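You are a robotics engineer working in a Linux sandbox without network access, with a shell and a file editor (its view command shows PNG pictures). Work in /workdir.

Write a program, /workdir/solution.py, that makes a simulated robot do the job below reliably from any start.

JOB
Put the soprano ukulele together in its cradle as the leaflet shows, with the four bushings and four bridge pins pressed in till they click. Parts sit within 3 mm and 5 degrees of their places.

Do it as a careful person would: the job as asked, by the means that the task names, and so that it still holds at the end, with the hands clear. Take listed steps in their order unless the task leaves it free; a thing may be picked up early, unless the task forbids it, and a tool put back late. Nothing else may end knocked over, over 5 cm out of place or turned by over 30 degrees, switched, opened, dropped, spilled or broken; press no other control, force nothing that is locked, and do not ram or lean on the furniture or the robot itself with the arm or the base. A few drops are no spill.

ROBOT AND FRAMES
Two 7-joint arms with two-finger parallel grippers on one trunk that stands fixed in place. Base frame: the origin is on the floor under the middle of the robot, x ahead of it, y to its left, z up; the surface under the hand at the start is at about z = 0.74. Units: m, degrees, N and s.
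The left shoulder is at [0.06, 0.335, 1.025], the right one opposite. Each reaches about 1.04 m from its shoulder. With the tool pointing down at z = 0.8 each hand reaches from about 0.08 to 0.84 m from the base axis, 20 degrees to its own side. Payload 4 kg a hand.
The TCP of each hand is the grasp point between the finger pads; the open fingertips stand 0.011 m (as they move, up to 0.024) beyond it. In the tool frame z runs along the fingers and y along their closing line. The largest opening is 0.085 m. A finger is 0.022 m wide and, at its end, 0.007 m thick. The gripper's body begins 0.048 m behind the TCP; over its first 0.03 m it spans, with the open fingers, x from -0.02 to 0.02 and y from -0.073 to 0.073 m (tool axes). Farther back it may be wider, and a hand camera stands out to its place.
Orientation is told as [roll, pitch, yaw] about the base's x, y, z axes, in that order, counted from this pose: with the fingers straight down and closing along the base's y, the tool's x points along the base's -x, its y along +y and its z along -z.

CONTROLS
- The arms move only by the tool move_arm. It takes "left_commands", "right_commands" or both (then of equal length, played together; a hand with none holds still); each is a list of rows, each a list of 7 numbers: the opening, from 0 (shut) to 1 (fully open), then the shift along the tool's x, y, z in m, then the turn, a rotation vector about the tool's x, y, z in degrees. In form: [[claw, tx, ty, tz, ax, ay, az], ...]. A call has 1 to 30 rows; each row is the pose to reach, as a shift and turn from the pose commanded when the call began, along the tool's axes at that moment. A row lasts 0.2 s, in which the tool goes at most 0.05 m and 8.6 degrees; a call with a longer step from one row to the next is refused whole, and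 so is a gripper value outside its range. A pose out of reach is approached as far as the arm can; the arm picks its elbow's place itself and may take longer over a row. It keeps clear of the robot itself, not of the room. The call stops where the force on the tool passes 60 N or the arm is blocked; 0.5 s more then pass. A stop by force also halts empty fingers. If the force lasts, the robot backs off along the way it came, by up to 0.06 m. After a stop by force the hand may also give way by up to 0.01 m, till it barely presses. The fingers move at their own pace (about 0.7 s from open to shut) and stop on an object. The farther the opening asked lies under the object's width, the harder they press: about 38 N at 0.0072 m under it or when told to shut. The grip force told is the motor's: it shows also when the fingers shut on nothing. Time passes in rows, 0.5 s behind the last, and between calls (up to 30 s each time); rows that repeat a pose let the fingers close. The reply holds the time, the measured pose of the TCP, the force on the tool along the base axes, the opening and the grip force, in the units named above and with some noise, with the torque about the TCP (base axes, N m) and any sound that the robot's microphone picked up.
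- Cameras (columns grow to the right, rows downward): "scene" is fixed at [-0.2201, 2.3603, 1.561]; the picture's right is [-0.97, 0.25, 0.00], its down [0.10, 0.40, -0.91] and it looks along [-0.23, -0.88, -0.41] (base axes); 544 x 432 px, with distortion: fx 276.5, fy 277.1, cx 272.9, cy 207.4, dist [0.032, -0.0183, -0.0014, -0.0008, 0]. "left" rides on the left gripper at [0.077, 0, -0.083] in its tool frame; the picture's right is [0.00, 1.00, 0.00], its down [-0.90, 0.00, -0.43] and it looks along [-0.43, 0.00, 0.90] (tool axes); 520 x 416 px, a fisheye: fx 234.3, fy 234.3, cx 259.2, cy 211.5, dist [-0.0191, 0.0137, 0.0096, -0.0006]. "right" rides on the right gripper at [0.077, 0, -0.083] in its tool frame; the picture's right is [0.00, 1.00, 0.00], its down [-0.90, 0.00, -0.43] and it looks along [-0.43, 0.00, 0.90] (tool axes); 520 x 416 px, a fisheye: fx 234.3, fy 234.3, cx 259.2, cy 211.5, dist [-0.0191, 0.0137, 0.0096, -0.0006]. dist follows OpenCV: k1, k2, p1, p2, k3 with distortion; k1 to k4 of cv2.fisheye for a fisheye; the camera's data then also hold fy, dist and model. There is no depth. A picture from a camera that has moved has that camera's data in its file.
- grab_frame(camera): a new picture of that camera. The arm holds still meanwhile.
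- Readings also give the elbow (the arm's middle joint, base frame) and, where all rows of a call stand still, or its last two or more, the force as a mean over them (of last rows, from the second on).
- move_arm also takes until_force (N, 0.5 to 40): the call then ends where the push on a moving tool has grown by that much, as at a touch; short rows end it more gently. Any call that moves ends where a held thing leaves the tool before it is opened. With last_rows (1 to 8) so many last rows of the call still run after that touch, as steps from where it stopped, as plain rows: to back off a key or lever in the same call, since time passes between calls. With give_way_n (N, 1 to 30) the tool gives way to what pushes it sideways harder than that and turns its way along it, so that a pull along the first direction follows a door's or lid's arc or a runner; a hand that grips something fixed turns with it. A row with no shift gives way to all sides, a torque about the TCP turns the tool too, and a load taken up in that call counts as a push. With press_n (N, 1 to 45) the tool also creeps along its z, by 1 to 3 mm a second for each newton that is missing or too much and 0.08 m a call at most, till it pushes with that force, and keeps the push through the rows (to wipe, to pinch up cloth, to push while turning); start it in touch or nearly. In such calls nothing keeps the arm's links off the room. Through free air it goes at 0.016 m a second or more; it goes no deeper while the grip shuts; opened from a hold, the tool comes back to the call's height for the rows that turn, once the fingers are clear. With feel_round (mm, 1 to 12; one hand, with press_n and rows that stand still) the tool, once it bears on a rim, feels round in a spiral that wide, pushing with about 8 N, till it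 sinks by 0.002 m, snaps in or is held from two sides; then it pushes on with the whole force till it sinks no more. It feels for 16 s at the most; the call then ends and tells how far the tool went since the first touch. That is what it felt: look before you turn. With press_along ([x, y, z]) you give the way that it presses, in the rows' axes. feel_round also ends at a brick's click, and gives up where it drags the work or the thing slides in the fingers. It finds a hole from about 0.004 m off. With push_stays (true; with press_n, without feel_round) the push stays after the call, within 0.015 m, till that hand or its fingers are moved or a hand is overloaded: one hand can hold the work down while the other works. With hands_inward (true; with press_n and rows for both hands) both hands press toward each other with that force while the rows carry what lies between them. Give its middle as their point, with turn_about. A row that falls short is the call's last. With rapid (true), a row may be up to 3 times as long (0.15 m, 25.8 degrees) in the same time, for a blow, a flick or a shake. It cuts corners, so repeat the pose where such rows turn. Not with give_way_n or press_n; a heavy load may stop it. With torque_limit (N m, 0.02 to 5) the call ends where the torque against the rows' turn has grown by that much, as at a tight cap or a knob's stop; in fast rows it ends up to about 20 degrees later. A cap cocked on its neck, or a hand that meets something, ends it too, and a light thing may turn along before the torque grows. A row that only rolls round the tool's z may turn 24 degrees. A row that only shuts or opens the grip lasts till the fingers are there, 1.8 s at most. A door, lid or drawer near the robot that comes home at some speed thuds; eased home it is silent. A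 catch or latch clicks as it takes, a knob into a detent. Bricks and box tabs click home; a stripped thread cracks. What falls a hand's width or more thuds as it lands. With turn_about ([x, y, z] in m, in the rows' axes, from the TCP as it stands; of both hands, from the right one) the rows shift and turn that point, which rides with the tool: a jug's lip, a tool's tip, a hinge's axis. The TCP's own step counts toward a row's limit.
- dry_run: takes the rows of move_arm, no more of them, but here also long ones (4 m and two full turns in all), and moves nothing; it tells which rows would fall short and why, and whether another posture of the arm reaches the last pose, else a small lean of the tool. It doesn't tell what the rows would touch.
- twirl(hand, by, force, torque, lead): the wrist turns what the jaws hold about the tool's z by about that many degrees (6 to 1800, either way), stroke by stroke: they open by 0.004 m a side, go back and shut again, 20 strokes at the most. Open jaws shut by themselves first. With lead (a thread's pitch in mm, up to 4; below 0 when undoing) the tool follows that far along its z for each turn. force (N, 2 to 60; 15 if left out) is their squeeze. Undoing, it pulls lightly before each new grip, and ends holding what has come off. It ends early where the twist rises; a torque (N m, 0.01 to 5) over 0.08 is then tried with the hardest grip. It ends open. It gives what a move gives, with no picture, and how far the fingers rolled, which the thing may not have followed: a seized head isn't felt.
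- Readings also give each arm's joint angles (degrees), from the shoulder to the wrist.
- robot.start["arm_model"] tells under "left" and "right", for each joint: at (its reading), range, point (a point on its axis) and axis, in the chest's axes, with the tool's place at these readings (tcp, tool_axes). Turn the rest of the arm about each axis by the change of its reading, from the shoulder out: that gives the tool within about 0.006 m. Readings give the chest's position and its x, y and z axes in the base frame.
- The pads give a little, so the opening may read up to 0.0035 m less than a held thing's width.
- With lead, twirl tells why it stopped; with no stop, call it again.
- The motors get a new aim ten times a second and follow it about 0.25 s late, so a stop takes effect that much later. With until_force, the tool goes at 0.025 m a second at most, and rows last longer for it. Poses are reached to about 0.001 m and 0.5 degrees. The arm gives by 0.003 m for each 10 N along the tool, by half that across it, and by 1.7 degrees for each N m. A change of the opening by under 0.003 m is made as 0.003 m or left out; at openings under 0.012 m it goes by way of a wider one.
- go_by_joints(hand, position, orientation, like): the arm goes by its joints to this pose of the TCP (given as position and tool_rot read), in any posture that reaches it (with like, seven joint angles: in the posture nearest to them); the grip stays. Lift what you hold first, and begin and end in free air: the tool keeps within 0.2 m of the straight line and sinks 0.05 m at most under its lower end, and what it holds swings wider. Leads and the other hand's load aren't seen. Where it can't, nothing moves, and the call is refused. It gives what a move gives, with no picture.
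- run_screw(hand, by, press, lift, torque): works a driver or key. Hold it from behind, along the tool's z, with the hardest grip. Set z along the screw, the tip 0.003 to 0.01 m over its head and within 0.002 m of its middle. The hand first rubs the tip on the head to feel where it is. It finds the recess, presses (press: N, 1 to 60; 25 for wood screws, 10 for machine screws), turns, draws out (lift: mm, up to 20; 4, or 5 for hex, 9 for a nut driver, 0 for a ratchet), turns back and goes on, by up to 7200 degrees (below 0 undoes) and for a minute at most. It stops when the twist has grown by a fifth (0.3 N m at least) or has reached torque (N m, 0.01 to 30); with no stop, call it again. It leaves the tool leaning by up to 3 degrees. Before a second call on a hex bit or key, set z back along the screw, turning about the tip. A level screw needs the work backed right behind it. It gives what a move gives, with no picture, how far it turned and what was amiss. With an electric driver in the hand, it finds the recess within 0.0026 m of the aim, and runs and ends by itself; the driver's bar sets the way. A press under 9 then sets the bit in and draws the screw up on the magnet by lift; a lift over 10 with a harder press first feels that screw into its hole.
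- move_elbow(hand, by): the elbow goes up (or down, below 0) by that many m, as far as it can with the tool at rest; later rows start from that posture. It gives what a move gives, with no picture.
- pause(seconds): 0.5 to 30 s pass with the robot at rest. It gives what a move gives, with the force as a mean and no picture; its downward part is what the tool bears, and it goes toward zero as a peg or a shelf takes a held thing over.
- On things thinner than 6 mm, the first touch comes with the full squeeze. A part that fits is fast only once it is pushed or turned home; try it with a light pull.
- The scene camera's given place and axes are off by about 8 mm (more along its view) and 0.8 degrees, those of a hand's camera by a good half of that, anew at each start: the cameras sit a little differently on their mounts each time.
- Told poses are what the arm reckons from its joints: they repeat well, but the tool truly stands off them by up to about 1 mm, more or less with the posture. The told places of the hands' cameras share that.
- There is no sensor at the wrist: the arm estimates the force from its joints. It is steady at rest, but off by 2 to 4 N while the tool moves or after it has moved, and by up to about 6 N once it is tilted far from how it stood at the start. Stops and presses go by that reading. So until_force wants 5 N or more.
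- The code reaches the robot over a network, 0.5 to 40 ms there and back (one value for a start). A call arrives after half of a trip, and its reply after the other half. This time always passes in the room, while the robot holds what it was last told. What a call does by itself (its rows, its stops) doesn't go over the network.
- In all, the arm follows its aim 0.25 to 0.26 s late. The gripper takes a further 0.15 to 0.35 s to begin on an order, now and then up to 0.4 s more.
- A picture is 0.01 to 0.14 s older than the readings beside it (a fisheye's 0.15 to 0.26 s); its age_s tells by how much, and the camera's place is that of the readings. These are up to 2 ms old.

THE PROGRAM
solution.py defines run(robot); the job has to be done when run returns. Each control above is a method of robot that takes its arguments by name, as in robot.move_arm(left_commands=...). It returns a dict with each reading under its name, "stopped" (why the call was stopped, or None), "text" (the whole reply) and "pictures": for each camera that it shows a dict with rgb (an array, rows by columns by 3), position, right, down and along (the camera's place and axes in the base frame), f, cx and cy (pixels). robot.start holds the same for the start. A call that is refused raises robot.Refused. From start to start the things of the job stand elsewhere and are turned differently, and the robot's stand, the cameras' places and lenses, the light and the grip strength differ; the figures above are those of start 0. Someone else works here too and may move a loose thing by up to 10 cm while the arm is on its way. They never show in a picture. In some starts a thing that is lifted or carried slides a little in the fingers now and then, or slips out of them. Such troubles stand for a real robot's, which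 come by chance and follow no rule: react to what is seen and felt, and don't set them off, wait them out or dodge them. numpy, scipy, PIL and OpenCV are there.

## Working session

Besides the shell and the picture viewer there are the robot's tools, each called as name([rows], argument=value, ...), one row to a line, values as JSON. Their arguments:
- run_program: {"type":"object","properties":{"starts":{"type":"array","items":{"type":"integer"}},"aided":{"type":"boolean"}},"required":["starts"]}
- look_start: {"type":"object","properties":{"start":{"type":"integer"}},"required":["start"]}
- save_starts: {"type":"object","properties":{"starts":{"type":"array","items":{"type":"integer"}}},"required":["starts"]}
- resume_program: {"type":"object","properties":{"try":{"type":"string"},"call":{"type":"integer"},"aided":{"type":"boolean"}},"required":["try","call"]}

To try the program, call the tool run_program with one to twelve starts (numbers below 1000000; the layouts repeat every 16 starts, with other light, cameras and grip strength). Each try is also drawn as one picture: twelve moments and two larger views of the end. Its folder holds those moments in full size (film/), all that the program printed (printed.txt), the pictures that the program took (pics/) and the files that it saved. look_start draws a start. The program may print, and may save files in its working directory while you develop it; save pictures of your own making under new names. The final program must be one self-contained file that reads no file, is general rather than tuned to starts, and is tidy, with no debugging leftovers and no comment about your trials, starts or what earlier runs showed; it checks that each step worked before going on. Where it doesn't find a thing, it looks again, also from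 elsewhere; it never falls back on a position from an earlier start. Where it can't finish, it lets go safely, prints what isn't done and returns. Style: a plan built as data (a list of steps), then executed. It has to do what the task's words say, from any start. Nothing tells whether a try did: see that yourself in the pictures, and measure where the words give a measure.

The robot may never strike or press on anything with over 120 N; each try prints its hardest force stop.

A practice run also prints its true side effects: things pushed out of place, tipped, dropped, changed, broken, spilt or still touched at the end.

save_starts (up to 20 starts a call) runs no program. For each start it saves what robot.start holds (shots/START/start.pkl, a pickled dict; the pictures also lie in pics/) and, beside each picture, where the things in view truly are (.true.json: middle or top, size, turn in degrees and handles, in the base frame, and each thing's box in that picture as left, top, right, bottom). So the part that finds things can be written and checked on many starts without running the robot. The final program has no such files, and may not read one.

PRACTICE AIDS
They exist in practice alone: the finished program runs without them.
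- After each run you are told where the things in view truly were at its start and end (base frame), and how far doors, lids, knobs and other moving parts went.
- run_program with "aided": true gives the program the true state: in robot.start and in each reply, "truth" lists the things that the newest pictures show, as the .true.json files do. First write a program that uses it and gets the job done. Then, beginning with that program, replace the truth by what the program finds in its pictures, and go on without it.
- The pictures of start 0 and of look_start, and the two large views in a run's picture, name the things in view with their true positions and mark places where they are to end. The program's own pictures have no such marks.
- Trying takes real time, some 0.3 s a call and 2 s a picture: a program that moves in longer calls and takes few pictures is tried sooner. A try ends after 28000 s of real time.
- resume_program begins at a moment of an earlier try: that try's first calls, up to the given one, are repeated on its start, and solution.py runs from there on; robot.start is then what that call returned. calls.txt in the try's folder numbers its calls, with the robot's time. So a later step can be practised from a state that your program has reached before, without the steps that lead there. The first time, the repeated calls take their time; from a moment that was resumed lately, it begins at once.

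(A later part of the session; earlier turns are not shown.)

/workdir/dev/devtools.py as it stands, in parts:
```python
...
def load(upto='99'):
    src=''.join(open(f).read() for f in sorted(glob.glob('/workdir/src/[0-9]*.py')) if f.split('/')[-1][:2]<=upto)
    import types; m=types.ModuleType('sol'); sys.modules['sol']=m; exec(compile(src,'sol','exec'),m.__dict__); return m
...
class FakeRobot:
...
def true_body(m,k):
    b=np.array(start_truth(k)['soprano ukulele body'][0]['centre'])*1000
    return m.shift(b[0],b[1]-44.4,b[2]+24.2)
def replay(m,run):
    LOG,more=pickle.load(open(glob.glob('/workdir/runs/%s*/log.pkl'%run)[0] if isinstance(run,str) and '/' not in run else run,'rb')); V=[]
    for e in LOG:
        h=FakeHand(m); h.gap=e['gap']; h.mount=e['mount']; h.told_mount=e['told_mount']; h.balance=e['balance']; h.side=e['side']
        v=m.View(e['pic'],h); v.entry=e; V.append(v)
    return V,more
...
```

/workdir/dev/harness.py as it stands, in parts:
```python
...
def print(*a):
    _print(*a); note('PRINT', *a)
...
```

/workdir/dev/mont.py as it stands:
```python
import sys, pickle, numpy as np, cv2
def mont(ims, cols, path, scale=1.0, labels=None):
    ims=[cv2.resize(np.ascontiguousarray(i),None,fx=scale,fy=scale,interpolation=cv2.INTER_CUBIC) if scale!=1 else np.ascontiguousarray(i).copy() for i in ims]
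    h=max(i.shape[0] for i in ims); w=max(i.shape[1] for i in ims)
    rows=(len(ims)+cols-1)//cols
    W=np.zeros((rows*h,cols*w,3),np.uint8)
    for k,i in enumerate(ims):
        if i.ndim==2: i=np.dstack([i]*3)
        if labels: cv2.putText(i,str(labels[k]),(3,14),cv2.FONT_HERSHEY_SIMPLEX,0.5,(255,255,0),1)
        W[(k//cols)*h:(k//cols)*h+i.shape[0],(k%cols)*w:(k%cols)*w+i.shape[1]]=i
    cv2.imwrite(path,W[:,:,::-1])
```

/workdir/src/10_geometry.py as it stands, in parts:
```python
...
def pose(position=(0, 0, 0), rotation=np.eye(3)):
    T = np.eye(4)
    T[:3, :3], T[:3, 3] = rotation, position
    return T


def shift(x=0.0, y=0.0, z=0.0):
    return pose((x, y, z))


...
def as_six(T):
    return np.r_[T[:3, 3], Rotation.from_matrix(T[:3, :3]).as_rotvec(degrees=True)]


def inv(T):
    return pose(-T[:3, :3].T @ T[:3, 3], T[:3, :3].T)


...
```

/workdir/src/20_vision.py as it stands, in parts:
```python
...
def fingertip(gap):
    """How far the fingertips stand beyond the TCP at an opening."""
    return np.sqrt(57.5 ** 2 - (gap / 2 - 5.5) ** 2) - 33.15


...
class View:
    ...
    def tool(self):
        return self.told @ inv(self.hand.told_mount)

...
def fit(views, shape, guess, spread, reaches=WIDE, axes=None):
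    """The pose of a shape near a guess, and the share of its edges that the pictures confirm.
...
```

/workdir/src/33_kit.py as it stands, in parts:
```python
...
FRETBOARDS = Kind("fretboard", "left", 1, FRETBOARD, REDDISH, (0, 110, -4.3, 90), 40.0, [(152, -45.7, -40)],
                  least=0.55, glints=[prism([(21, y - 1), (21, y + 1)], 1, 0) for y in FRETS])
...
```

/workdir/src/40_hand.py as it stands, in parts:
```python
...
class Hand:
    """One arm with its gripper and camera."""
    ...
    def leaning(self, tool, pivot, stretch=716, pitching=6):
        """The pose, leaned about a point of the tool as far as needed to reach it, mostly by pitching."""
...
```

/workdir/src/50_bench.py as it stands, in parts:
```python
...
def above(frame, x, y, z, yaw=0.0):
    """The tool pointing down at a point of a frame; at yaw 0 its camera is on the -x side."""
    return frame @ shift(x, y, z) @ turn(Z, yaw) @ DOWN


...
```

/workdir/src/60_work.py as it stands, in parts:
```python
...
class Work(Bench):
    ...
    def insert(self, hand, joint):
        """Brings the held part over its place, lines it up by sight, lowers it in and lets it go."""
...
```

```bash
cd /workdir && ls runs | tail -12; cat dev/ed.py dev/show.py dev/crop.py dev/track.py dev/devtools.py; nproc; free -g
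```

```text
018_start9
019_start14
020_start14
021_start14
022_start14
023_start14
024_start14
025_start14
026_start0
026_start1
027_start0
028_start1
def sub(path, old, new):
    s=open(path).read(); assert s.count(old)==1, (path, old[:60], s.count(old)); open(path,'w').write(s.replace(old,new))
def between(path, a, b, new):
    s=open(path).read(); i=s.index(a); j=s.index(b,i) if b else len(s); open(path,'w').write(s[:i]+new+s[j:])
import sys; sys.path.insert(0,'dev')
from devtools import *
m=load(); V,more=replay(m,sys.argv[1]); ims=[]; K={k.name:k for k in m.KINDS+[m.BODIES]}
size=int(sys.argv[3]) if len(sys.argv)>3 else 520; only=sys.argv[4] if len(sys.argv)>4 else None
for n in map(int,sys.argv[2].split(',')):
    v=V[n]; items=[(K[name].shape,T) for tag,name,T,G in v.entry.get('fits',[]) if only in (None,tag,name)]
    ims.append(overlay(m,v,items,size=size,pad=25,box=None if items else (0,0,519,415)))
mont(ims,min(len(ims),1600//size),'v/a.png',labels=sys.argv[2].split(','))
import sys; sys.path.insert(0,'dev')
from devtools import *
m=load(); V,more=replay(m,sys.argv[1]); box=eval(sys.argv[3]); ns=list(map(int,sys.argv[2].split(','))); cols=int(sys.argv[4]) if len(sys.argv)>4 else len(ns)
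sc=min(1600/cols/(box[2]-box[0]),900/(box[3]-box[1]))
mont([overlay(m,V[n],[],sc=sc,box=box) for n in ns],cols,'v/a.png',labels=ns)
import sys,glob,pickle,numpy as np
LOG,more=pickle.load(open(glob.glob('/workdir/runs/%s*/log.pkl'%sys.argv[1])[0],'rb'))
for name in sys.argv[2].split(','):
    last=None; out=[]
    for e in LOG:
        ts=[(np.round(np.array(t['centre'])*1000).astype(int).tolist(),t['yaw'],t['tilt']) for t in e['truth'] or [] if t['name'].endswith(name)]
        if ts and ts!=last: out.append('#%d %s'%(e['n'],' '.join('%d,%d,%d/%d/%d'%(*c,y,t) for c,y,t in ts))); last=ts
    print(name,' | '.join(out))
import sys, glob, pickle, numpy as np, cv2
sys.path.insert(0,'/workdir/dev')
from mont import mont
np.set_printoptions(precision=2,suppress=True,linewidth=170)
def load(upto='99'):
    src=''.join(open(f).read() for f in sorted(glob.glob('/workdir/src/[0-9]*.py')) if f.split('/')[-1][:2]<=upto)
    import types; m=types.ModuleType('sol'); sys.modules['sol']=m; exec(compile(src,'sol','exec'),m.__dict__); return m
def overlay(m,view,items,sc=3,pad=12,box=None,gamma=0.7,size=None):
    pts=[]
    for shape,T in items:
        place=m.inv(view.camera)@T
        for e in shape.edges(m.inv(place)[:3,3]):
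            if len(e.points)==0: continue
            L=m.apply(place,e.points); pts.append(view.lens(L)[view.sees(L)])
    px=np.vstack(pts) if pts else np.zeros((0,2))
    if box is None and len(px)==0: box=(0,0,519,415)
    if box is None: lo=np.maximum(px.min(0)-pad,0).astype(int); hi=np.minimum(px.max(0)+pad,[519,415]).astype(int)
    else: lo,hi=np.array(box[:2]),np.array(box[2:])
    if size: sc=size/max(hi-lo)
    im=cv2.resize((255*(view.rgb[lo[1]:hi[1],lo[0]:hi[0]]/255.)**gamma).astype(np.uint8),None,fx=sc,fy=sc,interpolation=cv2.INTER_CUBIC)
    for q in ((px-lo+0.5)*sc-0.5): cv2.circle(im,(int(round(q[0]*16)),int(round(q[1]*16))),9,(0,255,255),-1,cv2.LINE_AA,4)
    return im
class FakeHand:
    def __init__(s,m,cal=None):
        s.told_mount=m.pose((76.8,0,-83),np.array([[0,1,0],[-0.90259,0,-0.43051],[-0.43051,0,0.90259]]).T)
        s.mount=s.told_mount@m.nudge(np.r_[cal[:3]*1000,np.degrees(cal[3:])]) if cal is not None else s.told_mount
        s.gap=85.; s.balance=np.ones(3)
def survey(m):
    S=pickle.load(open('/workdir/runs/004_start3/survey.pkl','rb')); p,c,dp=pickle.load(open('/workdir/dev/geo3.pkl','rb'))
    H={k:FakeHand(m,c[k]) for k in c}; D={}
    for s in S:
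        H[s['side']].gap=s['gap']*1000; v=m.View(s['pic'],H[s['side']]); D[s['name']]=v
        if s['name'] in dp: v.told=m.pose(dp[s['name']][:3])@v.told@m.nudge(np.r_[0,0,0,np.degrees(dp[s['name']][3:]/1000)])
    return D
def shapefit(m,views,make,par,free,reaches=(4,3,2,2,2),verbose=True,sig=3):
    """make(par)->(shape,T); shape parameters by re-matching: point motion from solids' corners is approximated by nearest outline"""
    par=dict(par)
    for reach in reaches:
        shape,T=make(par); rows=[]; rs=[]; ws=[]
        alts=[make({**par,k:par[k]+0.05}) for k in free]
        for v in views:
            place=m.inv(v.camera)@T
            P,q,n,w=m.match_edges(v,shape,place,reach)
            if len(P)==0: continue
            px=v.lens(m.apply(place,P)); r=((px-q)*n).sum(1); J=[]
            for sh,T2 in alts:
                pl=m.inv(v.camera)@T2; E=sh.edges(m.inv(pl)[:3,3])
                P2=v.lens(m.apply(pl,np.vstack([e.points for e in E])))
                k=np.linalg.norm(px[:,None]-P2[None],axis=2).argmin(1); d=((P2[k]-px)*n).sum(1)
                J.append(np.where(abs(d)<0.4,d,0)/0.05)
            rows.append(np.array(J).T); rs.append(r); ws.append(w)
        J=np.vstack(rows); r=np.concatenate(rs); w0=np.concatenate(ws); st=np.zeros(len(free))
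        for wd in (0.8,0.5,0.3,0.25):
            w=3*w0/(1+((r+J@st)/(wd*reach))**2)**2; H=J.T@(w[:,None]*J)+np.eye(len(free))/sig**2
            st=-np.linalg.solve(H,J.T@(w*r))
        for k,s in zip(free,st): par[k]+=s
    sg=np.sqrt(np.diag(np.linalg.inv(H)))
    if verbose: print(' '.join('%s=%.2f(%.2f)'%(k,par[k],s) for k,s in zip(free,sg)),'n',len(r),'score %.2f'%((w0*(abs(r)<0.8)).sum()/len(r)))
    return par
class FakeRobot:
    def __init__(s,k): s.start=pickle.load(open('/workdir/shots/%d/start.pkl'%k,'rb'))
def start_truth(k):
    import json; out={}
    for c in ('scene','left','right'):
        for t in json.load(open('/workdir/shots/%d/pics/000_%s.true.json'%(k,c)))['things']:
            if t['centre'] not in [u['centre'] for u in out.get(t['name'],[])]: out.setdefault(t['name'],[]).append(t)
    return out
def true_body(m,k):
    b=np.array(start_truth(k)['soprano ukulele body'][0]['centre'])*1000
    return m.shift(b[0],b[1]-44.4,b[2]+24.2)
def replay(m,run):
    LOG,more=pickle.load(open(glob.glob('/workdir/runs/%s*/log.pkl'%run)[0] if isinstance(run,str) and '/' not in run else run,'rb')); V=[]
    for e in LOG:
        h=FakeHand(m); h.gap=e['gap']; h.mount=e['mount']; h.told_mount=e['told_mount']; h.balance=e['balance']; h.side=e['side']
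        v=m.View(e['pic'],h); v.entry=e; V.append(v)
    return V,more
def surveyed(m,k):
    f=glob.glob('/workdir/runs/01[78]_start%d/log.pkl'%k)[0]; V,more=replay(m,f); things={}
    for v in V:
        for t in v.entry['truth'] or []:
            if t['centre'] not in [u['centre'] for u in things.get(t['name'],[])]: things.setdefault(t['name'],[]).append(t)
    return V,more,things
def ortho(m,views,frame,xr,yr,cell):
    P=m.Plot(frame,xr,yr,cell); best=np.full(P.points.shape[:2],9e9); out=np.zeros(P.points.shape)
    for v in views:
        c,s=v.colours(P.points); d=np.where(s,m.norm((P.points-v.camera[:3,3])[...,:2]),9e9); k=d<best; out[k]=c[k]; best[k]=d[k]
    return np.uint8(255*np.clip(out/255,0,1)**0.7)
2
               total        used        free      shared  buff/cache   available
Mem:               3           0           3           0           0           3
Swap:              0           0           0
```

```bash
cd /workdir && cut -c1-200 runs/026_start0*/notes.txt | head -150
```

```text
   0    0.0 ==== step 0 find the body real 0
   0    0.0 ==== step 1 tune the left camera real 2
  14   23.4 ==== step 2 look over the left half of the bench real 11
  27   41.5 ==== step 3 tune the right camera real 17
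  42   63.7 ==== step 4 look over the right half of the bench real 25
  55   82.2 ==== step 5 find the parts real 32
  55   82.2 [('fretboard', [153.0, -46.0, -40.0]), ('bridge', [138.0, 238.0, -40.0]), ('nut', [142.0, -426.0, -37.0]), ('saddle', [-22.0, 199.0, -39.0]), ('bushing', [-53.0, -391.0, -40.0]), ('bushing
  55   82.2 ==== step 6 make way for the neck real 38
  55   82.2 ==== step 7 fit the neck real 38
  58   96.1 examine neck [0.34 0.64 0.94 0.08 0.08 0.02] [0.91] #16
  61   98.9 examine neck [-0.03 -1.2  -0.08  0.12  0.03  0.02] [0.91 0.96] #17
  64  103.2 grip 38.10 0.24
  69  111.1 hold neck [ 1.02 -0.2   0.41  0.05  3.21  0.  ] [0.93] #18
  72  114.1 hold neck [ 1.02 -0.19  0.46  0.12  3.38 -0.01] [0.97] #19
  72  114.1 base body [ 0.3  -0.22  0.15  0.    0.   -0.  ] [1. 1.] #19
  74  121.9 lowered 1.82 [ 0.4 -0.7  0.6] [-0.12  0.46 -1.81 -0.5  -0.01 -0.22]
  83  129.9 base body [-0.53  0.32 -0.02  0.03 -0.   -0.27] [1. 1.] #21
  83  129.9 inspect neck [0.33 0.14 1.04 0.57 0.93 0.58] [0.87 1.  ] #21
  83  129.9 misfit 1.42 -0.25 1.24
  83  129.9 ==== step 8 fit the fretboard real 55
  89  142.4 examine fretboard [-0.06 -0.62 -1.48 -0.12  0.01 -0.22] [0.77] #22
  92  145.4 examine fretboard [ 0.06  0.17  0.92 -0.25 -0.04  0.06] [0.76 0.7 ] #23
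  95  150.2 grip 39.90 0.24
  99  156.2 hold fretboard [-0.42  0.05  0.69  0.15 -0.33  0.12] [0.8] #24
 102  159.2 hold fretboard [-0.37 -0.02  0.63  0.2  -0.34  0.16] [0.78] #25
 102  159.2 base neck [ 2.17  0.46 -1.36 -0.01  0.02  0.44] [0.92 0.38] #25
 104  162.8 lowered -0.64 [-0.4 -0.9  3.9] [ 0.4   0.12  0.64  0.13 -0.13 -0.37]
 112  169.9 base neck [ 0.47 -1.07  0.08 -0.    0.   -0.22] [0.38 0.17] #27
 112  169.9 PRINT The fretboard: the neck is not where it was.
 112  169.9 TROUBLE [   1.08  -72.55   48.43 -127.27  127.26    0.09]
 117  175.1 examine fretboard [ 0.21  0.31  0.13 -0.01  0.    0.04] [0.7] #28
 120  179.0 examine fretboard [-0.01 -0.09 -0.14  0.05 -0.01 -0.01] [0.7  0.69] #29
 123  184.9 grip 39.90 0.81
 127  188.9 hold fretboard [ 0.11  0.04 -0.    0.11  0.01  0.07] [0.75] #30
 130  191.9 hold fretboard [ 0.12 -0.01  0.01  0.16 -0.03  0.1 ] [0.76] #31
 130  191.9 base neck [-0.02 -0.6  -0.89  0.    0.01  0.02] [0.82 0.44] #31
 132  195.5 lowered 0.19 [ 0.9 -0.8  4.3] [ 0.63  0.16 -0.19  0.09 -0.09 -0.21]
 140  202.8 base neck [ 0.05 -0.82 -0.01  0.   -0.    0.  ] [0.62 0.  ] #33
 140  202.8 inspect fretboard [0.29 0.41 0.01 0.2  0.02 0.31] [0.67 0.7 ] #33
 140  202.8 misfit 0.50 0.39 0.37
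 140  202.8 ==== step 9 fit the nut real 86
 146  217.2 examine nut [-0.15  0.13  0.11 -0.    0.    0.61] [1.] #34
 149  220.0 examine nut [ 0.05 -0.01  0.64 -0.   -0.07  0.01] [1.   0.82] #35
 152  224.5 grip 5.30 -0.43
 156  230.1 hold nut [-0.06 -0.   -0.   -0.   -0.    0.  ] [0.37] #36
 159  233.0 hold nut [-0.27 -0.    0.06  0.    0.14 -0.  ] [1.] #37
 159  233.0 base neck [-0.71  0.92  1.81  0.04 -0.04  0.04] [0.94 0.7 ] #37
 161  236.7 lowered 2.90 [-0.3 -0.6  1.3] [ 0.21 -0.5  -2.9  -0.07 -0.19 -0.07]
 162  253.8    > the right tool went since the first touch: [0.001, 0.0008, 0.0]
 162  253.8 felt 2.80 [2.6 0.8 6.6] [ 1.32 -1.2  -2.8   0.33  0.51  0.63]
 165  256.7 hold nut [-0.26 -0.    0.05  0.    0.12 -0.  ] [1.] #38
 165  256.7 base neck [ 0.14  0.42  0.57 -0.01 -0.04  0.02] [0.89 0.59] #38
 167  260.3 lowered 4.54 [ 0.6 -1.3  0.5] [ 0.22 -0.28 -4.54  0.04 -0.15 -0.34]
 168  277.4    > the right tool went since the first touch: [0.0025, 0.0014, -0.0017]
 168  277.4 felt 2.14 [-5.4 -6.3  9.2] [ 3.03 -1.86 -2.13 -0.56 -0.35 -0.04]
 171  280.1 hold nut [-0.28 -0.    0.04  0.    0.11 -0.  ] [1.] #39
 171  280.1 base neck [-0.07 -0.21 -0.02  0.04 -0.02  0.05] [0.93 0.06] #39
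 173  283.5 lowered 4.37 [-1.  -0.5  1.1] [ 0.59 -1.3  -4.37  0.   -0.18  0.11]
 174  300.6    > the right tool went since the first touch: [0.0035, 0.0008, -0.0021]
 174  300.6 felt 2.17 [-5.2 -6.8  8.9] [ 4.18 -1.87 -2.16 -0.3  -0.38  1.21]
 175  301.6 PRINT The nut: it does not go in.
 175  301.6 TROUBLE [   5.08 -245.83   29.19  179.8     0.17   -0.16]
 185  314.4 examine nut [ 0.43 -0.25  0.14 -0.    0.01 -0.27] [1.] #40
 188  317.6 examine nut [ 0.14  0.01  0.8  -0.    0.05  0.07] [1.   0.82] #41
 191  322.0 grip 5.30 0.07
 195  327.1 hold nut [-1.25  0.   -0.1  -0.   -0.06  0.  ] [0.18] #42
 198  330.0 hold nut [-0.61  0.    0.04  0.    0.13  0.  ] [0.81] #43
 198  330.0 base neck [-2.08  1.18 -0.21  0.04 -0.04 -0.53] [0.96 0.62] #43
 200  334.1 lowered 1.88 [ 0.2 -0.1  1.2] [ 0.6  -0.35 -1.88  0.06 -0.04  0.08]
 207  340.2 base neck [ 0.2  -0.22 -0.22 -0.01 -0.04 -0.12] [0.62 0.94] #45
 207  340.2 inspect nut [ 0.55  0.18  1.64 -0.1  -0.43  0.26] [0.95 0.72] #45
 207  340.2 misfit 0.62 1.64 0.51
 210  346.2 touch 0.50 [-2.2  0.   5.2]
 211  348.6 pushed 0.60 [-1.4  0.4  1.8] 0
 218  354.3 base neck [ 0.27  0.13 -0.05  0.    0.01 -0.03] [0.74 0.91] #47
 218  354.3 inspect nut [ 0.66  0.38  1.8  -0.16 -0.62  0.37] [0.78 1.  ] #47
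 218  354.3 misfit 0.80 1.80 0.74
 221  360.3 touch 0.75 [-0.2 -0.8  2.3]
 222  364.4 pushed 0.65 [-0.4 -2.   3.4] 0
 229  369.9 base neck [-0.08  0.21  0.25  0.   -0.03  0.29] [0.71 0.89] #49
 229  369.9 inspect nut [ 0.12  0.23  0.4  -0.1  -0.58 -0.68] [1. 1.] #49
 229  369.9 misfit 0.28 0.40 0.90
 229  369.9 ==== step 10 fit bushing 1 real 187
 233  374.2 examine bushing [-0.31  0.37 -0.22 -0.01  0.01  0.17] [0.85] #50
 236  376.9 examine bushing [-0.11 -0.02 -0.62  0.01 -0.   -0.2 ] [0.89 0.73] #51
 239  381.4 grip 12.30 -0.03
 243  386.2 hold bushing [-0.7   0.   -0.06  0.   -0.02 -0.  ] [0.66] #52
 246  389.1 hold bushing [-0.78  0.   -0.06 -0.   -0.    0.  ] [0.72] #53
 246  389.1 base neck [ 0.05 -0.05  0.16  0.03 -0.03 -0.15] [0.95 0.81] #53
 248  392.1 lowered 14.29 [-1.4  1.7  2.3] [  0.54  -0.   -14.29   0.14  -0.1    0.07]
 249  401.4    > the right tool went since the first touch: [-0.0024, -0.0019, -0.006] stopped in row 2 (right hand): it sank and bears again, or is held from two sides; the commanded pose is now the 
 249  401.4 felt 8.29 [ 0.3 -0.5  0.6] [-1.71  1.62 -8.31  0.14  0.7  -0.03]
 252  404.1 hold bushing [-1.13 -0.   -0.07  0.    0.05 -0.  ] [0.45] #54
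 252  404.1 base neck [-0.06 -0.04 -0.53 -0.01 -0.02 -0.07] [0.94 0.12] #54
 254  407.8 lowered 8.93 [ 0.  -0.7  0.7] [ 0.58 -0.02 -8.92 -0.16  0.03  0.21]
 255  423.1    > the right tool went since the first touch: [-0.0025, -0.0007, -0.0081] stopped in row 2 (right hand): it sank and bears again, or is held from two sides; the commanded pose is now the
 255  423.1 felt 0.83 [-0.1  0.5  2.1] [-1.98  0.91 -0.85  0.25  0.42 -0.59]
 263  431.0 base neck [ 0.12 -0.78  0.25 -0.01 -0.04 -0.3 ] [0.78 0.84] #56
 266  436.9 touch 1.72 [-0.9 -0.5  1.3]
 267  441.1    > heard: snap
 267  441.1 pushed 0.72 [0.6 1.4 1.3] 1
 269  443.0 ==== step 11 fit bushing 2 real 229
 273  447.3 examine bushing [ 0.73  0.31 -0.23 -0.    0.01  0.74] [0.89] #57
 276  450.1 examine bushing [ 0.05  0.02  0.34  0.03 -0.    0.87] [0.88 0.7 ] #58
 279  454.4 grip 12.30 -0.22
 283  459.4 hold bushing [ 0.04 -0.    0.   -0.   -0.04 -0.  ] [0.64] #59
 286  462.3 hold bushing [ 0.17  0.   -0.    0.   -0.07  0.  ] [0.65] #60
 286  462.3 base neck [ 0.15  0.01  0.73  0.01 -0.    0.39] [0.97 0.71] #60
 288  466.5 lowered 1.82 [0.3 0.  2.2] [ 0.09 -0.38 -1.82  0.05 -0.03 -0.1 ]
 295  473.1 base neck [ 0.1   0.12 -0.21 -0.   -0.02  0.01] [0.76 0.95] #62
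 298  478.9 touch 1.44 [-1.2 -0.5  2.8]
 299  483.2    > heard: snap
 299  483.2 pushed 0.24 [-0.5  0.5  3.6] 1
 301  485.1 ==== step 12 fit bushing 3 real 248
 305  489.0 examine bushing [-0.51 -0.48  0.   -0.   -0.   -0.07] [0.11] #63
 305  489.0 PRINT The bushing: it is not where it was seen.
 305  489.0 TROUBLE [ -54.12 -391.96   15.14 -179.92    0.4     0.02]
 317  510.6 examine bushing [-1.12  0.13  0.01  0.   -0.    0.48] [0.13] #66
 317  510.6 PRINT The bushing: it is not where it was seen.
 317  510.6 TROUBLE [ -23.67 -436.39   14.52 -179.94   -0.13    0.11]
 329  532.4 examine bushing [-1.52 -0.67 -0.11 -0.01  0.    0.6 ] [0.85] #69
 332  535.4 examine bushing [ 0.24  0.15  1.64 -0.04 -0.01 -0.03] [0.82 0.57] #70
 334  538.3 PRINT The bushing: something is in the way of the fingers.
 334  538.3 TROUBLE [   5.94 -399.83  -17.01  179.8     0.01    0.  ]
 346  559.7 examine bushing [-1.04 -0.08 -0.05 -0.   -0.   -1.41] [0.85] #73
 349  562.5 examine bushing [ 0.19 -0.01  1.12  0.02 -0.01 -0.1 ] [0.89 0.73] #74
 352  567.1 grip 12.30 -0.36
 356  571.9 hold bushing [-0.39  0.   -0.01 -0.   -0.05  0.  ] [0.63] #75
 359  574.8 hold bushing [-0.46 -0.   -0.02 -0.    0.    0.  ] [0.7] #76
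 359  574.8 base neck [-1.35  4.08  0.56 -0.    0.   -0.07] [0.02 0.09] #76
 359  574.8 PRINT The bushing: the neck is not where it was.
 359  574.8 TROUBLE [  15.1  -315.2    44.83 -179.65   -0.19   -1.18]
 369  588.2 examine bushing [ 0.26 -0.19 -0.19 -0.    0.    0.61] [0.88] #77
 372  591.4 examine bushing [-0.03 -0.09 -0.28  0.03 -0.01  0.45] [0.88 0.78] #78
 375  596.1 grip 12.30 -0.21
 379  600.9 hold bushing [-0.44 -0.   -0.03 -0.   -0.04 -0.  ] [0.67] #79
 382  603.9 hold bushing [-0.49  0.   -0.05 -0.   -0.02 -0.  ] [0.63] #80
 382  603.9 base neck [-1.46 -0.67  0.07 -0.   -0.    0.01] [0.03 0.01] #80
 382  603.9 PRINT The bushing: the neck is not where it was.
 382  603.9 TROUBLE [  15.76 -315.63   44.39 -179.75   -0.07   -1.57]
 392  616.4 examine bushing [ 0.84 -0.31 -0.14  0.   -0.01  0.31] [0.88] #81
 395  619.6 examine bushing [ 0.06  0.07  0.55  0.01 -0.02  0.61] [0.86 0.83] #82
 398  623.9 grip 12.30 -0.47
 402  628.7 hold bushing [-0.09  0.   -0.   -0.   -0.05 -0.  ] [0.67] #83
 405  631.6 hold bushing [-0.21  0.   -0.03 -0.   -0.04  0.  ] [0.58] #84
 405  631.6 base neck [ 0.63 -0.21 -0.11 -0.   -0.   -0.05] [0.03 0.05] #84
 405  631.6 PRINT The bushing: the neck is not where it was.
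 405  631.6 TROUBLE [  14.6  -315.64   44.07 -179.92    0.09   -0.41]
 415  644.5 examine bushing [ 0.14  0.09 -0.05  0.01 -0.01  0.06] [0.89] #85
 418  647.5 examine bushing [-0.04 -0.14 -0.36  0.04 -0.03  0.19] [0.89 0.7 ] #86
```

```bash
cd /workdir && awk '$1>=239 && $1<=301' runs/026_start0*/trace.txt | cut -c1-190; echo; awk '$1>=156 && $1<=175' runs/026_start0*/trace.txt | cut -c1-190
```

```text
awk: fatal: cannot open file `runs/026_start0*/trace.txt' for reading: No such file or directory
awk: fatal: cannot open file `runs/026_start0*/trace.txt' for reading: No such file or directory
```

```bash
cd /workdir && cut -c1-220 runs/027_start0*/notes.txt | head -60; python3 dev/track.py 026_start0 neck,nut | cut -c1-2500
```

```text
 270  444.0 ==== step 11 fit bushing 2 real 0
 274  448.1 examine bushing [ 0.95  0.39 -0.03  0.02 -0.   -1.48] [0.86] #0
 277  450.9 examine bushing [ 0.04 -0.06  0.17  0.02 -0.   -0.1 ] [0.88 0.66] #1
 280  455.2 grip 12.30 0.44
 284  460.4 hold bushing [-0.37 -0.    0.01 -0.   -0.03  0.  ] [0.68] #2
 287  463.3 hold bushing [-0.11  0.   -0.02  0.   -0.03  0.  ] [0.64] #3
 287  463.3 base neck [ 0.37  0.19  0.54 -0.01 -0.    0.49] [0.91 0.8 ] #3
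 289  467.5 lowered 2.07 [-1.4  0.7  0.9] [ 0.07 -0.11 -2.07 -0.04 -0.29 -0.01]
 296  474.1 base neck [ 0.11 -0.04 -0.02  0.   -0.01 -0.03] [0.78 0.95] #5
 299  479.7 touch 1.44 [-0.6  0.1  1.3]
 300  483.4    > heard: snap
 300  483.4 pushed 0.04 [ 0.2 -1.7  0. ] 1
 302  485.3 PRINT [([0.583, -0.14, 0.794], -90.0, 0)] [([0.635, -0.03, 0.767], -90.0, 0)]
neck #0 640,-124,770/-175/4 | #18 627,-138,853/-90/4 | #19 583,-140,839/-90/2 | #20 584,-140,794/-90/0 | #30 583,-140,794/-90/0 | #39 582,-139,794/-90/0 | #54 583,-141,802/-90/2 | #55 582,-140,794/-90/0 | #57 583,-140,794/-90/0 | #63 578,-158,802/-91/1 | #71 577,-157,799/-91/2 | #77 577,-157,800/-91/1 | #78 577,-157,799/-91/2 | #79 574,-156,799/-92/2 | #81 574,-156,799/-92/1 | #83 573,-156,799/-93/2 | #85 573,-156,799/-93/1 | #87 572,-156,799/-93/1 | #89 572,-156,801/-93/0 | #90 572,-156,799/-93/1 | #91 571,-155,799/-93/1
nut #0 725,-365,766/-90/0 | #36 524,-189,837/-90/0 | #37 585,-188,823/-90/1 | #38 583,-189,823/-90/1 | #39 585,-185,820/-90/1 | #40 653,-159,758/-89/0 | #42 522,-188,839/-90/0 | #43 582,-188,824/-90/0 | #44 582,-186,810/-90/0 | #54 584,-187,821/-90/2 | #55 583,-186,810/-90/0 | #63 572,-205,818/-91/1 | #71 572,-203,817/-91/2 | #77 572,-203,817/-91/1 | #79 568,-203,817/-92/2 | #81 568,-202,817/-92/1 | #83 567,-202,817/-92/2 | #85 567,-202,817/-92/1 | #87 567,-202,817/-93/1 | #89 567,-202,817/-92/0 | #91 565,-201,817/-93/1
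```

```bash
cd /workdir && cat > dev/t_lean.py <<'EOF'
import sys; sys.path.insert(0,'dev')
from devtools import *
m=load()
for k in range(16):
    h=m.Hand(FakeRobot(k),'left'); B=true_body(m,k); out=[]
    place=B@m.shift(*m.FRETBOARDS.holders[0])
    for y in (110,135,160,175):
        up=m.above(place,0,y,-4.3+m.fingertip(40),90)
        for pit in (6,):
            t=h.leaning(up,m.Z*m.fingertip(40),716,pit); s=m.as_six(m.inv(up)@t); out.append('%d: %.1f %.1f'%(y,s[3],s[4]))
    print(k,(place[:3,3]).round(),' | '.join(out))
print(h.arm.wrist)
EOF
OMP_NUM_THREADS=1 python3 dev/t_lean.py
```

```text
0 [735.  15. 768.] 110: 0.0 0.0 | 135: 0.0 0.0 | 160: 0.0 0.0 | 175: 0.0 0.0
1 [785. -35. 768.] 110: 6.6 12.6 | 135: 5.9 10.4 | 160: 5.3 8.5 | 175: 5.0 7.5
2 [785.  15. 768.] 110: 5.3 8.5 | 135: 4.8 6.7 | 160: 4.2 5.3 | 175: 3.8 4.3
3 [735.  15. 768.] 110: 0.0 0.0 | 135: 0.0 0.0 | 160: 0.0 0.0 | 175: 0.0 0.0
4 [735.  15. 768.] 110: 0.0 0.0 | 135: 0.0 0.0 | 160: 0.0 0.0 | 175: 0.0 0.0
5 [785. 115. 768.] 110: 3.8 3.2 | 135: 3.3 2.2 | 160: 3.2 1.5 | 175: 2.8 1.0
6 [735. -35. 768.] 110: 1.1 2.5 | 135: 0.2 0.5 | 160: 0.0 0.0 | 175: 0.0 0.0
7 [785.  65. 768.] 110: 4.4 5.4 | 135: 4.0 4.2 | 160: 3.4 2.9 | 175: 3.2 2.4
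8 [785.  65. 768.] 110: 4.4 5.4 | 135: 4.0 4.2 | 160: 3.6 3.1 | 175: 3.2 2.4
9 [735.  15. 768.] 110: 0.0 0.0 | 135: 0.0 0.0 | 160: 0.0 0.0 | 175: 0.0 0.0
10 [735.  15. 768.] 110: 0.0 0.0 | 135: 0.0 0.0 | 160: 0.0 0.0 | 175: 0.0 0.0
11 [735.  15. 768.] 110: 0.0 0.0 | 135: 0.0 0.0 | 160: 0.0 0.0 | 175: 0.0 0.0
12 [735. 115. 768.] 110: 0.0 0.0 | 135: 0.0 0.0 | 160: 0.0 0.0 | 175: 0.0 0.0
13 [785. -35. 768.] 110: 6.6 12.6 | 135: 5.9 10.4 | 160: 5.3 8.5 | 175: 5.0 7.5
14 [785.  65. 768.] 110: 4.4 5.4 | 135: 3.8 4.0 | 160: 3.4 2.9 | 175: 3.2 2.4
15 [785.  65. 768.] 110: 4.4 5.4 | 135: 4.0 4.2 | 160: 3.4 2.9 | 175: 3.2 2.4
[  -0.03    0.16 -309.5 ]
```

```bash
cd /workdir && grep -h -E "fretboard|lowered|felt" runs/0{19,20,21,22}_start14/notes.txt | cut -c1-150 | head -50; grep -E "fretboard|grip|lowered" runs/026_start1/notes.txt | cut -c1-150 | head -20
```

```text
  55   82.3 [('neck', [145.0, -108.0, -15.0]), ('fretboard', [153.0, -46.0, -40.0]), ('bridge', [137.0, 239.0, -40.0]), ('nut', [142.0, -426.0, -37.0]
  74  113.6 lowered 5.73 [ 4.2 -0.1  1.5] [ 1.07  0.06 -5.64 -0.39 -0.18 -0.19]
  78  123.8 lowered 5.00 [ 0.6 -0.1  0.5] [ 0.59 -0.06 -4.96 -0.08  0.06 -0.03]
  82  134.1 lowered 4.68 [ 1.6  1.2 -0.5] [ 0.12  1.39 -4.67  0.    0.05 -0.16]
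  86  144.1 lowered 7.20 [ 1.8  2.4 -0.3] [ 0.62 -0.28 -7.19 -0.03 -0.4   0.25]
  90  154.2 lowered 4.53 [ 0.3 -0.1  2.2] [ 0.09  0.2  -4.53 -0.07  0.32 -0.06]
  94  164.8 lowered 4.20 [ 2.1 -0.3 -2.6] [-0.59  0.63 -4.17 -0.1  -0.49  0.04]
  76  111.8 lowered 9.67 [0.6 0.8 1.4] [ 1.22  0.41 -9.6   0.02 -0.38  0.13]
  84  120.4 ==== step 8 fit the fretboard real 17
  90  132.0 examine fretboard [-0.45  0.48 -0.47  0.08 -0.07 -0.16] [0.83] #6
  93  134.6 examine fretboard [-0.02  0.01 -0.22 -0.05 -0.06  0.01] [0.83 0.84] #7
 101  145.4 hold fretboard [ 0.1   0.06 -0.12 -0.97 -0.14 -0.12] [0.73] #8
 104  148.3 hold fretboard [-0.01 -0.   -0.01 -0.9  -0.03 -0.04] [0.79] #9
 106  151.7 lowered -0.66 [-1.8  1.8  3.7] [ 0.21 -0.44  0.69  0.12 -0.01 -0.21]
 115  159.7 inspect fretboard [ 0.57  0.6   0.24 -0.73 -0.47  0.06] [0.62 0.66] #11
 137  190.3 lowered 4.05 [0.6 1.8 0.3] [ 0.37  0.21 -4.05 -0.03  0.13  0.09]
 141  195.6 lowered -0.29 [2.4 0.8 2.6] [ 0.3  -0.14  0.29 -0.01  0.03  0.08]
 181  240.4 lowered 14.55 [2.4 1.5 0.7] [  1.     0.14 -14.53  -0.08   0.31   0.05]
 185  244.8 lowered 14.67 [2.2 2.5 2.2] [  1.13  -0.17 -14.63   0.09  -0.21  -0.36]
 189  249.1 lowered 15.04 [-0.8  1.2  0.2] [  2.03  -0.32 -14.94   0.09  -0.21   0.17]
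 193  254.6 lowered 2.07 [2.7 1.  0.1] [-0.89 -0.16 -2.14 -0.29  0.04  0.11]
 227  297.1 lowered 1.40 [-0.3 -0.2  1.7] [-0.35 -0.18 -1.4   0.03  0.22 -0.05]
 261  338.4 lowered 1.94 [3.3 0.  0. ] [ 0.1  -0.43 -1.94  0.03 -0.21  0.2 ]
 295  380.6 lowered 1.92 [ 1.5  0.3 -0.1] [ 0.27  0.06 -1.92 -0.03  0.09 -0.11]
 333  438.4 lowered -0.04 [0.  0.5 5.3] [ 0.08 -0.11  0.04 -0.3   0.27  0.15]
 361  467.1 lowered 5.36 [1.4 1.3 2.6] [ 0.44  0.51 -5.34 -0.37 -0.35 -0.21]
 365  471.3 lowered 7.97 [0.2 1.5 2.8] [ 0.69  0.18 -7.95  0.41  0.15 -0.14]
 369  475.9 lowered 3.47 [0.7 1.6 2.2] [ 1.29  0.   -3.34 -0.13 -0.14 -0.03]
 373  480.0 lowered 8.24 [1.6 1.  1.6] [ 0.4  -0.44 -8.27 -0.13  0.09  0.24]
 377  483.8 lowered 8.08 [0.4 0.  3.1] [ 0.82 -1.06 -8.04  0.38  0.2  -0.07]
 381  488.1 lowered 6.84 [-0.1  0.6  0.6] [ 1.52  1.34 -6.68 -0.1  -0.2   0.01]
 141  195.5 lowered 0.51 [2.  0.4 3.9] [ 1.44 -1.36 -0.47  0.06  0.08 -0.23]
 172  227.1 lowered 13.96 [0.4 1.2 0.5] [  1.61  -0.31 -13.98  -0.02   0.06   0.04]
 173  234.4 felt -0.12 [ 1.8 -1.1  1.5] [-2.26 -0.37  0.13  0.08  0.65 -0.07]
 230  309.3 lowered 13.93 [-0.1 -0.2  2.7] [  0.84  -0.32 -13.94   0.05   0.31   0.23]
 231  313.7 felt -0.16 [2.1 0.7 0. ] [-1.11  2.28  0.13  0.25  0.41  0.13]
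 270  363.1 lowered 14.24 [-0.8  0.5  0. ] [  1.77  -1.3  -14.23  -0.08  -0.19  -0.19]
 271  370.5 felt -0.05 [ 2.4 -0.1  1.4] [-2.09 -2.6   0.07 -0.38  0.41 -0.3 ]
  55   81.2 [('neck', [145.0, -108.0, -15.0]), ('fretboard', [153.0, -46.0, -40.0]), ('bridge', [138.0, 239.0, -40.0]), ('nut', [142.0, -426.0, -37.0]
  64   96.9 grip 38.10 0.49
  73  111.8 lowered 4.08 [-0.4  0.3  0.7] [-0.03  0.12 -4.09 -0.18 -0.51 -0.09]
  82  121.3 ==== step 8 fit the fretboard real 49
  88  134.1 examine fretboard [-0.58 -0.75 -0.98  0.08 -0.04 -0.14] [0.85] #22
  91  137.0 examine fretboard [ 0.11  0.21  0.56 -0.04 -0.13  0.  ] [0.85 0.82] #23
  94  141.8 grip 0.00 4.86
  94  141.8 PRINT The fretboard: the fingers closed on nothing.
<run_path>.Trouble: no fretboard is in sightgrep: runs/019_start14/notes.txt: No such file or directory
```

```bash
cd /workdir && cat > dev/t_roll.py <<'EOF'
import sys; sys.path.insert(0,'dev')
from devtools import *
m=load()
for run in sorted(glob.glob('runs/02[0-6]*/log.pkl')):
    V,more=replay(m,'./'+run)
    for v in V:
        for tag,name,T,G in v.entry.get('fits',[]):
            if tag=='hold' and name=='fretboard':
                pivot=v.tool@m.shift(z=m.fingertip(40))
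                f=m.fit([v],m.FRETBOARD,G,[1,0.3,0.6,5,2,1],(5,4,3,2,2,2),pivot)
                print(run,v.entry['n'],m.as_six(m.inv(pivot)@f.pose@m.inv(G)@pivot),round(f.score,2),'tilt',f.pose[2,:2]*57.3,[t['tilt'] for t in v.entry['truth'] or [] if 'fretboard' in t['name']])
EOF
OMP_NUM_THREADS=1 python3 dev/t_roll.py
```

```text
runs/021_start14/log.pkl 8 [ 0.12  0.14 -0.21 -3.94 -0.1  -0.42] 0.77 tilt [-4.03  1.07] [4]
runs/021_start14/log.pkl 9 [ 0.    0.04 -0.07 -2.79  0.03 -0.23] 0.79 tilt [-3.2  0.7] [4]
runs/026_start0/log.pkl 24 [-0.41  0.04  0.7   0.32 -0.33  0.14] 0.8 tilt [0.21 0.18] [0]
runs/026_start0/log.pkl 25 [-0.38 -0.03  0.65  0.41 -0.34  0.17] 0.78 tilt [0.28 0.19] [0]
runs/026_start0/log.pkl 30 [ 0.11  0.04 -0.01  0.26  0.01  0.07] 0.75 tilt [0.48 0.07] [0]
runs/026_start0/log.pkl 31 [ 0.12 -0.02  0.    0.37 -0.03  0.1 ] 0.76 tilt [0.24 0.13] [0]
```

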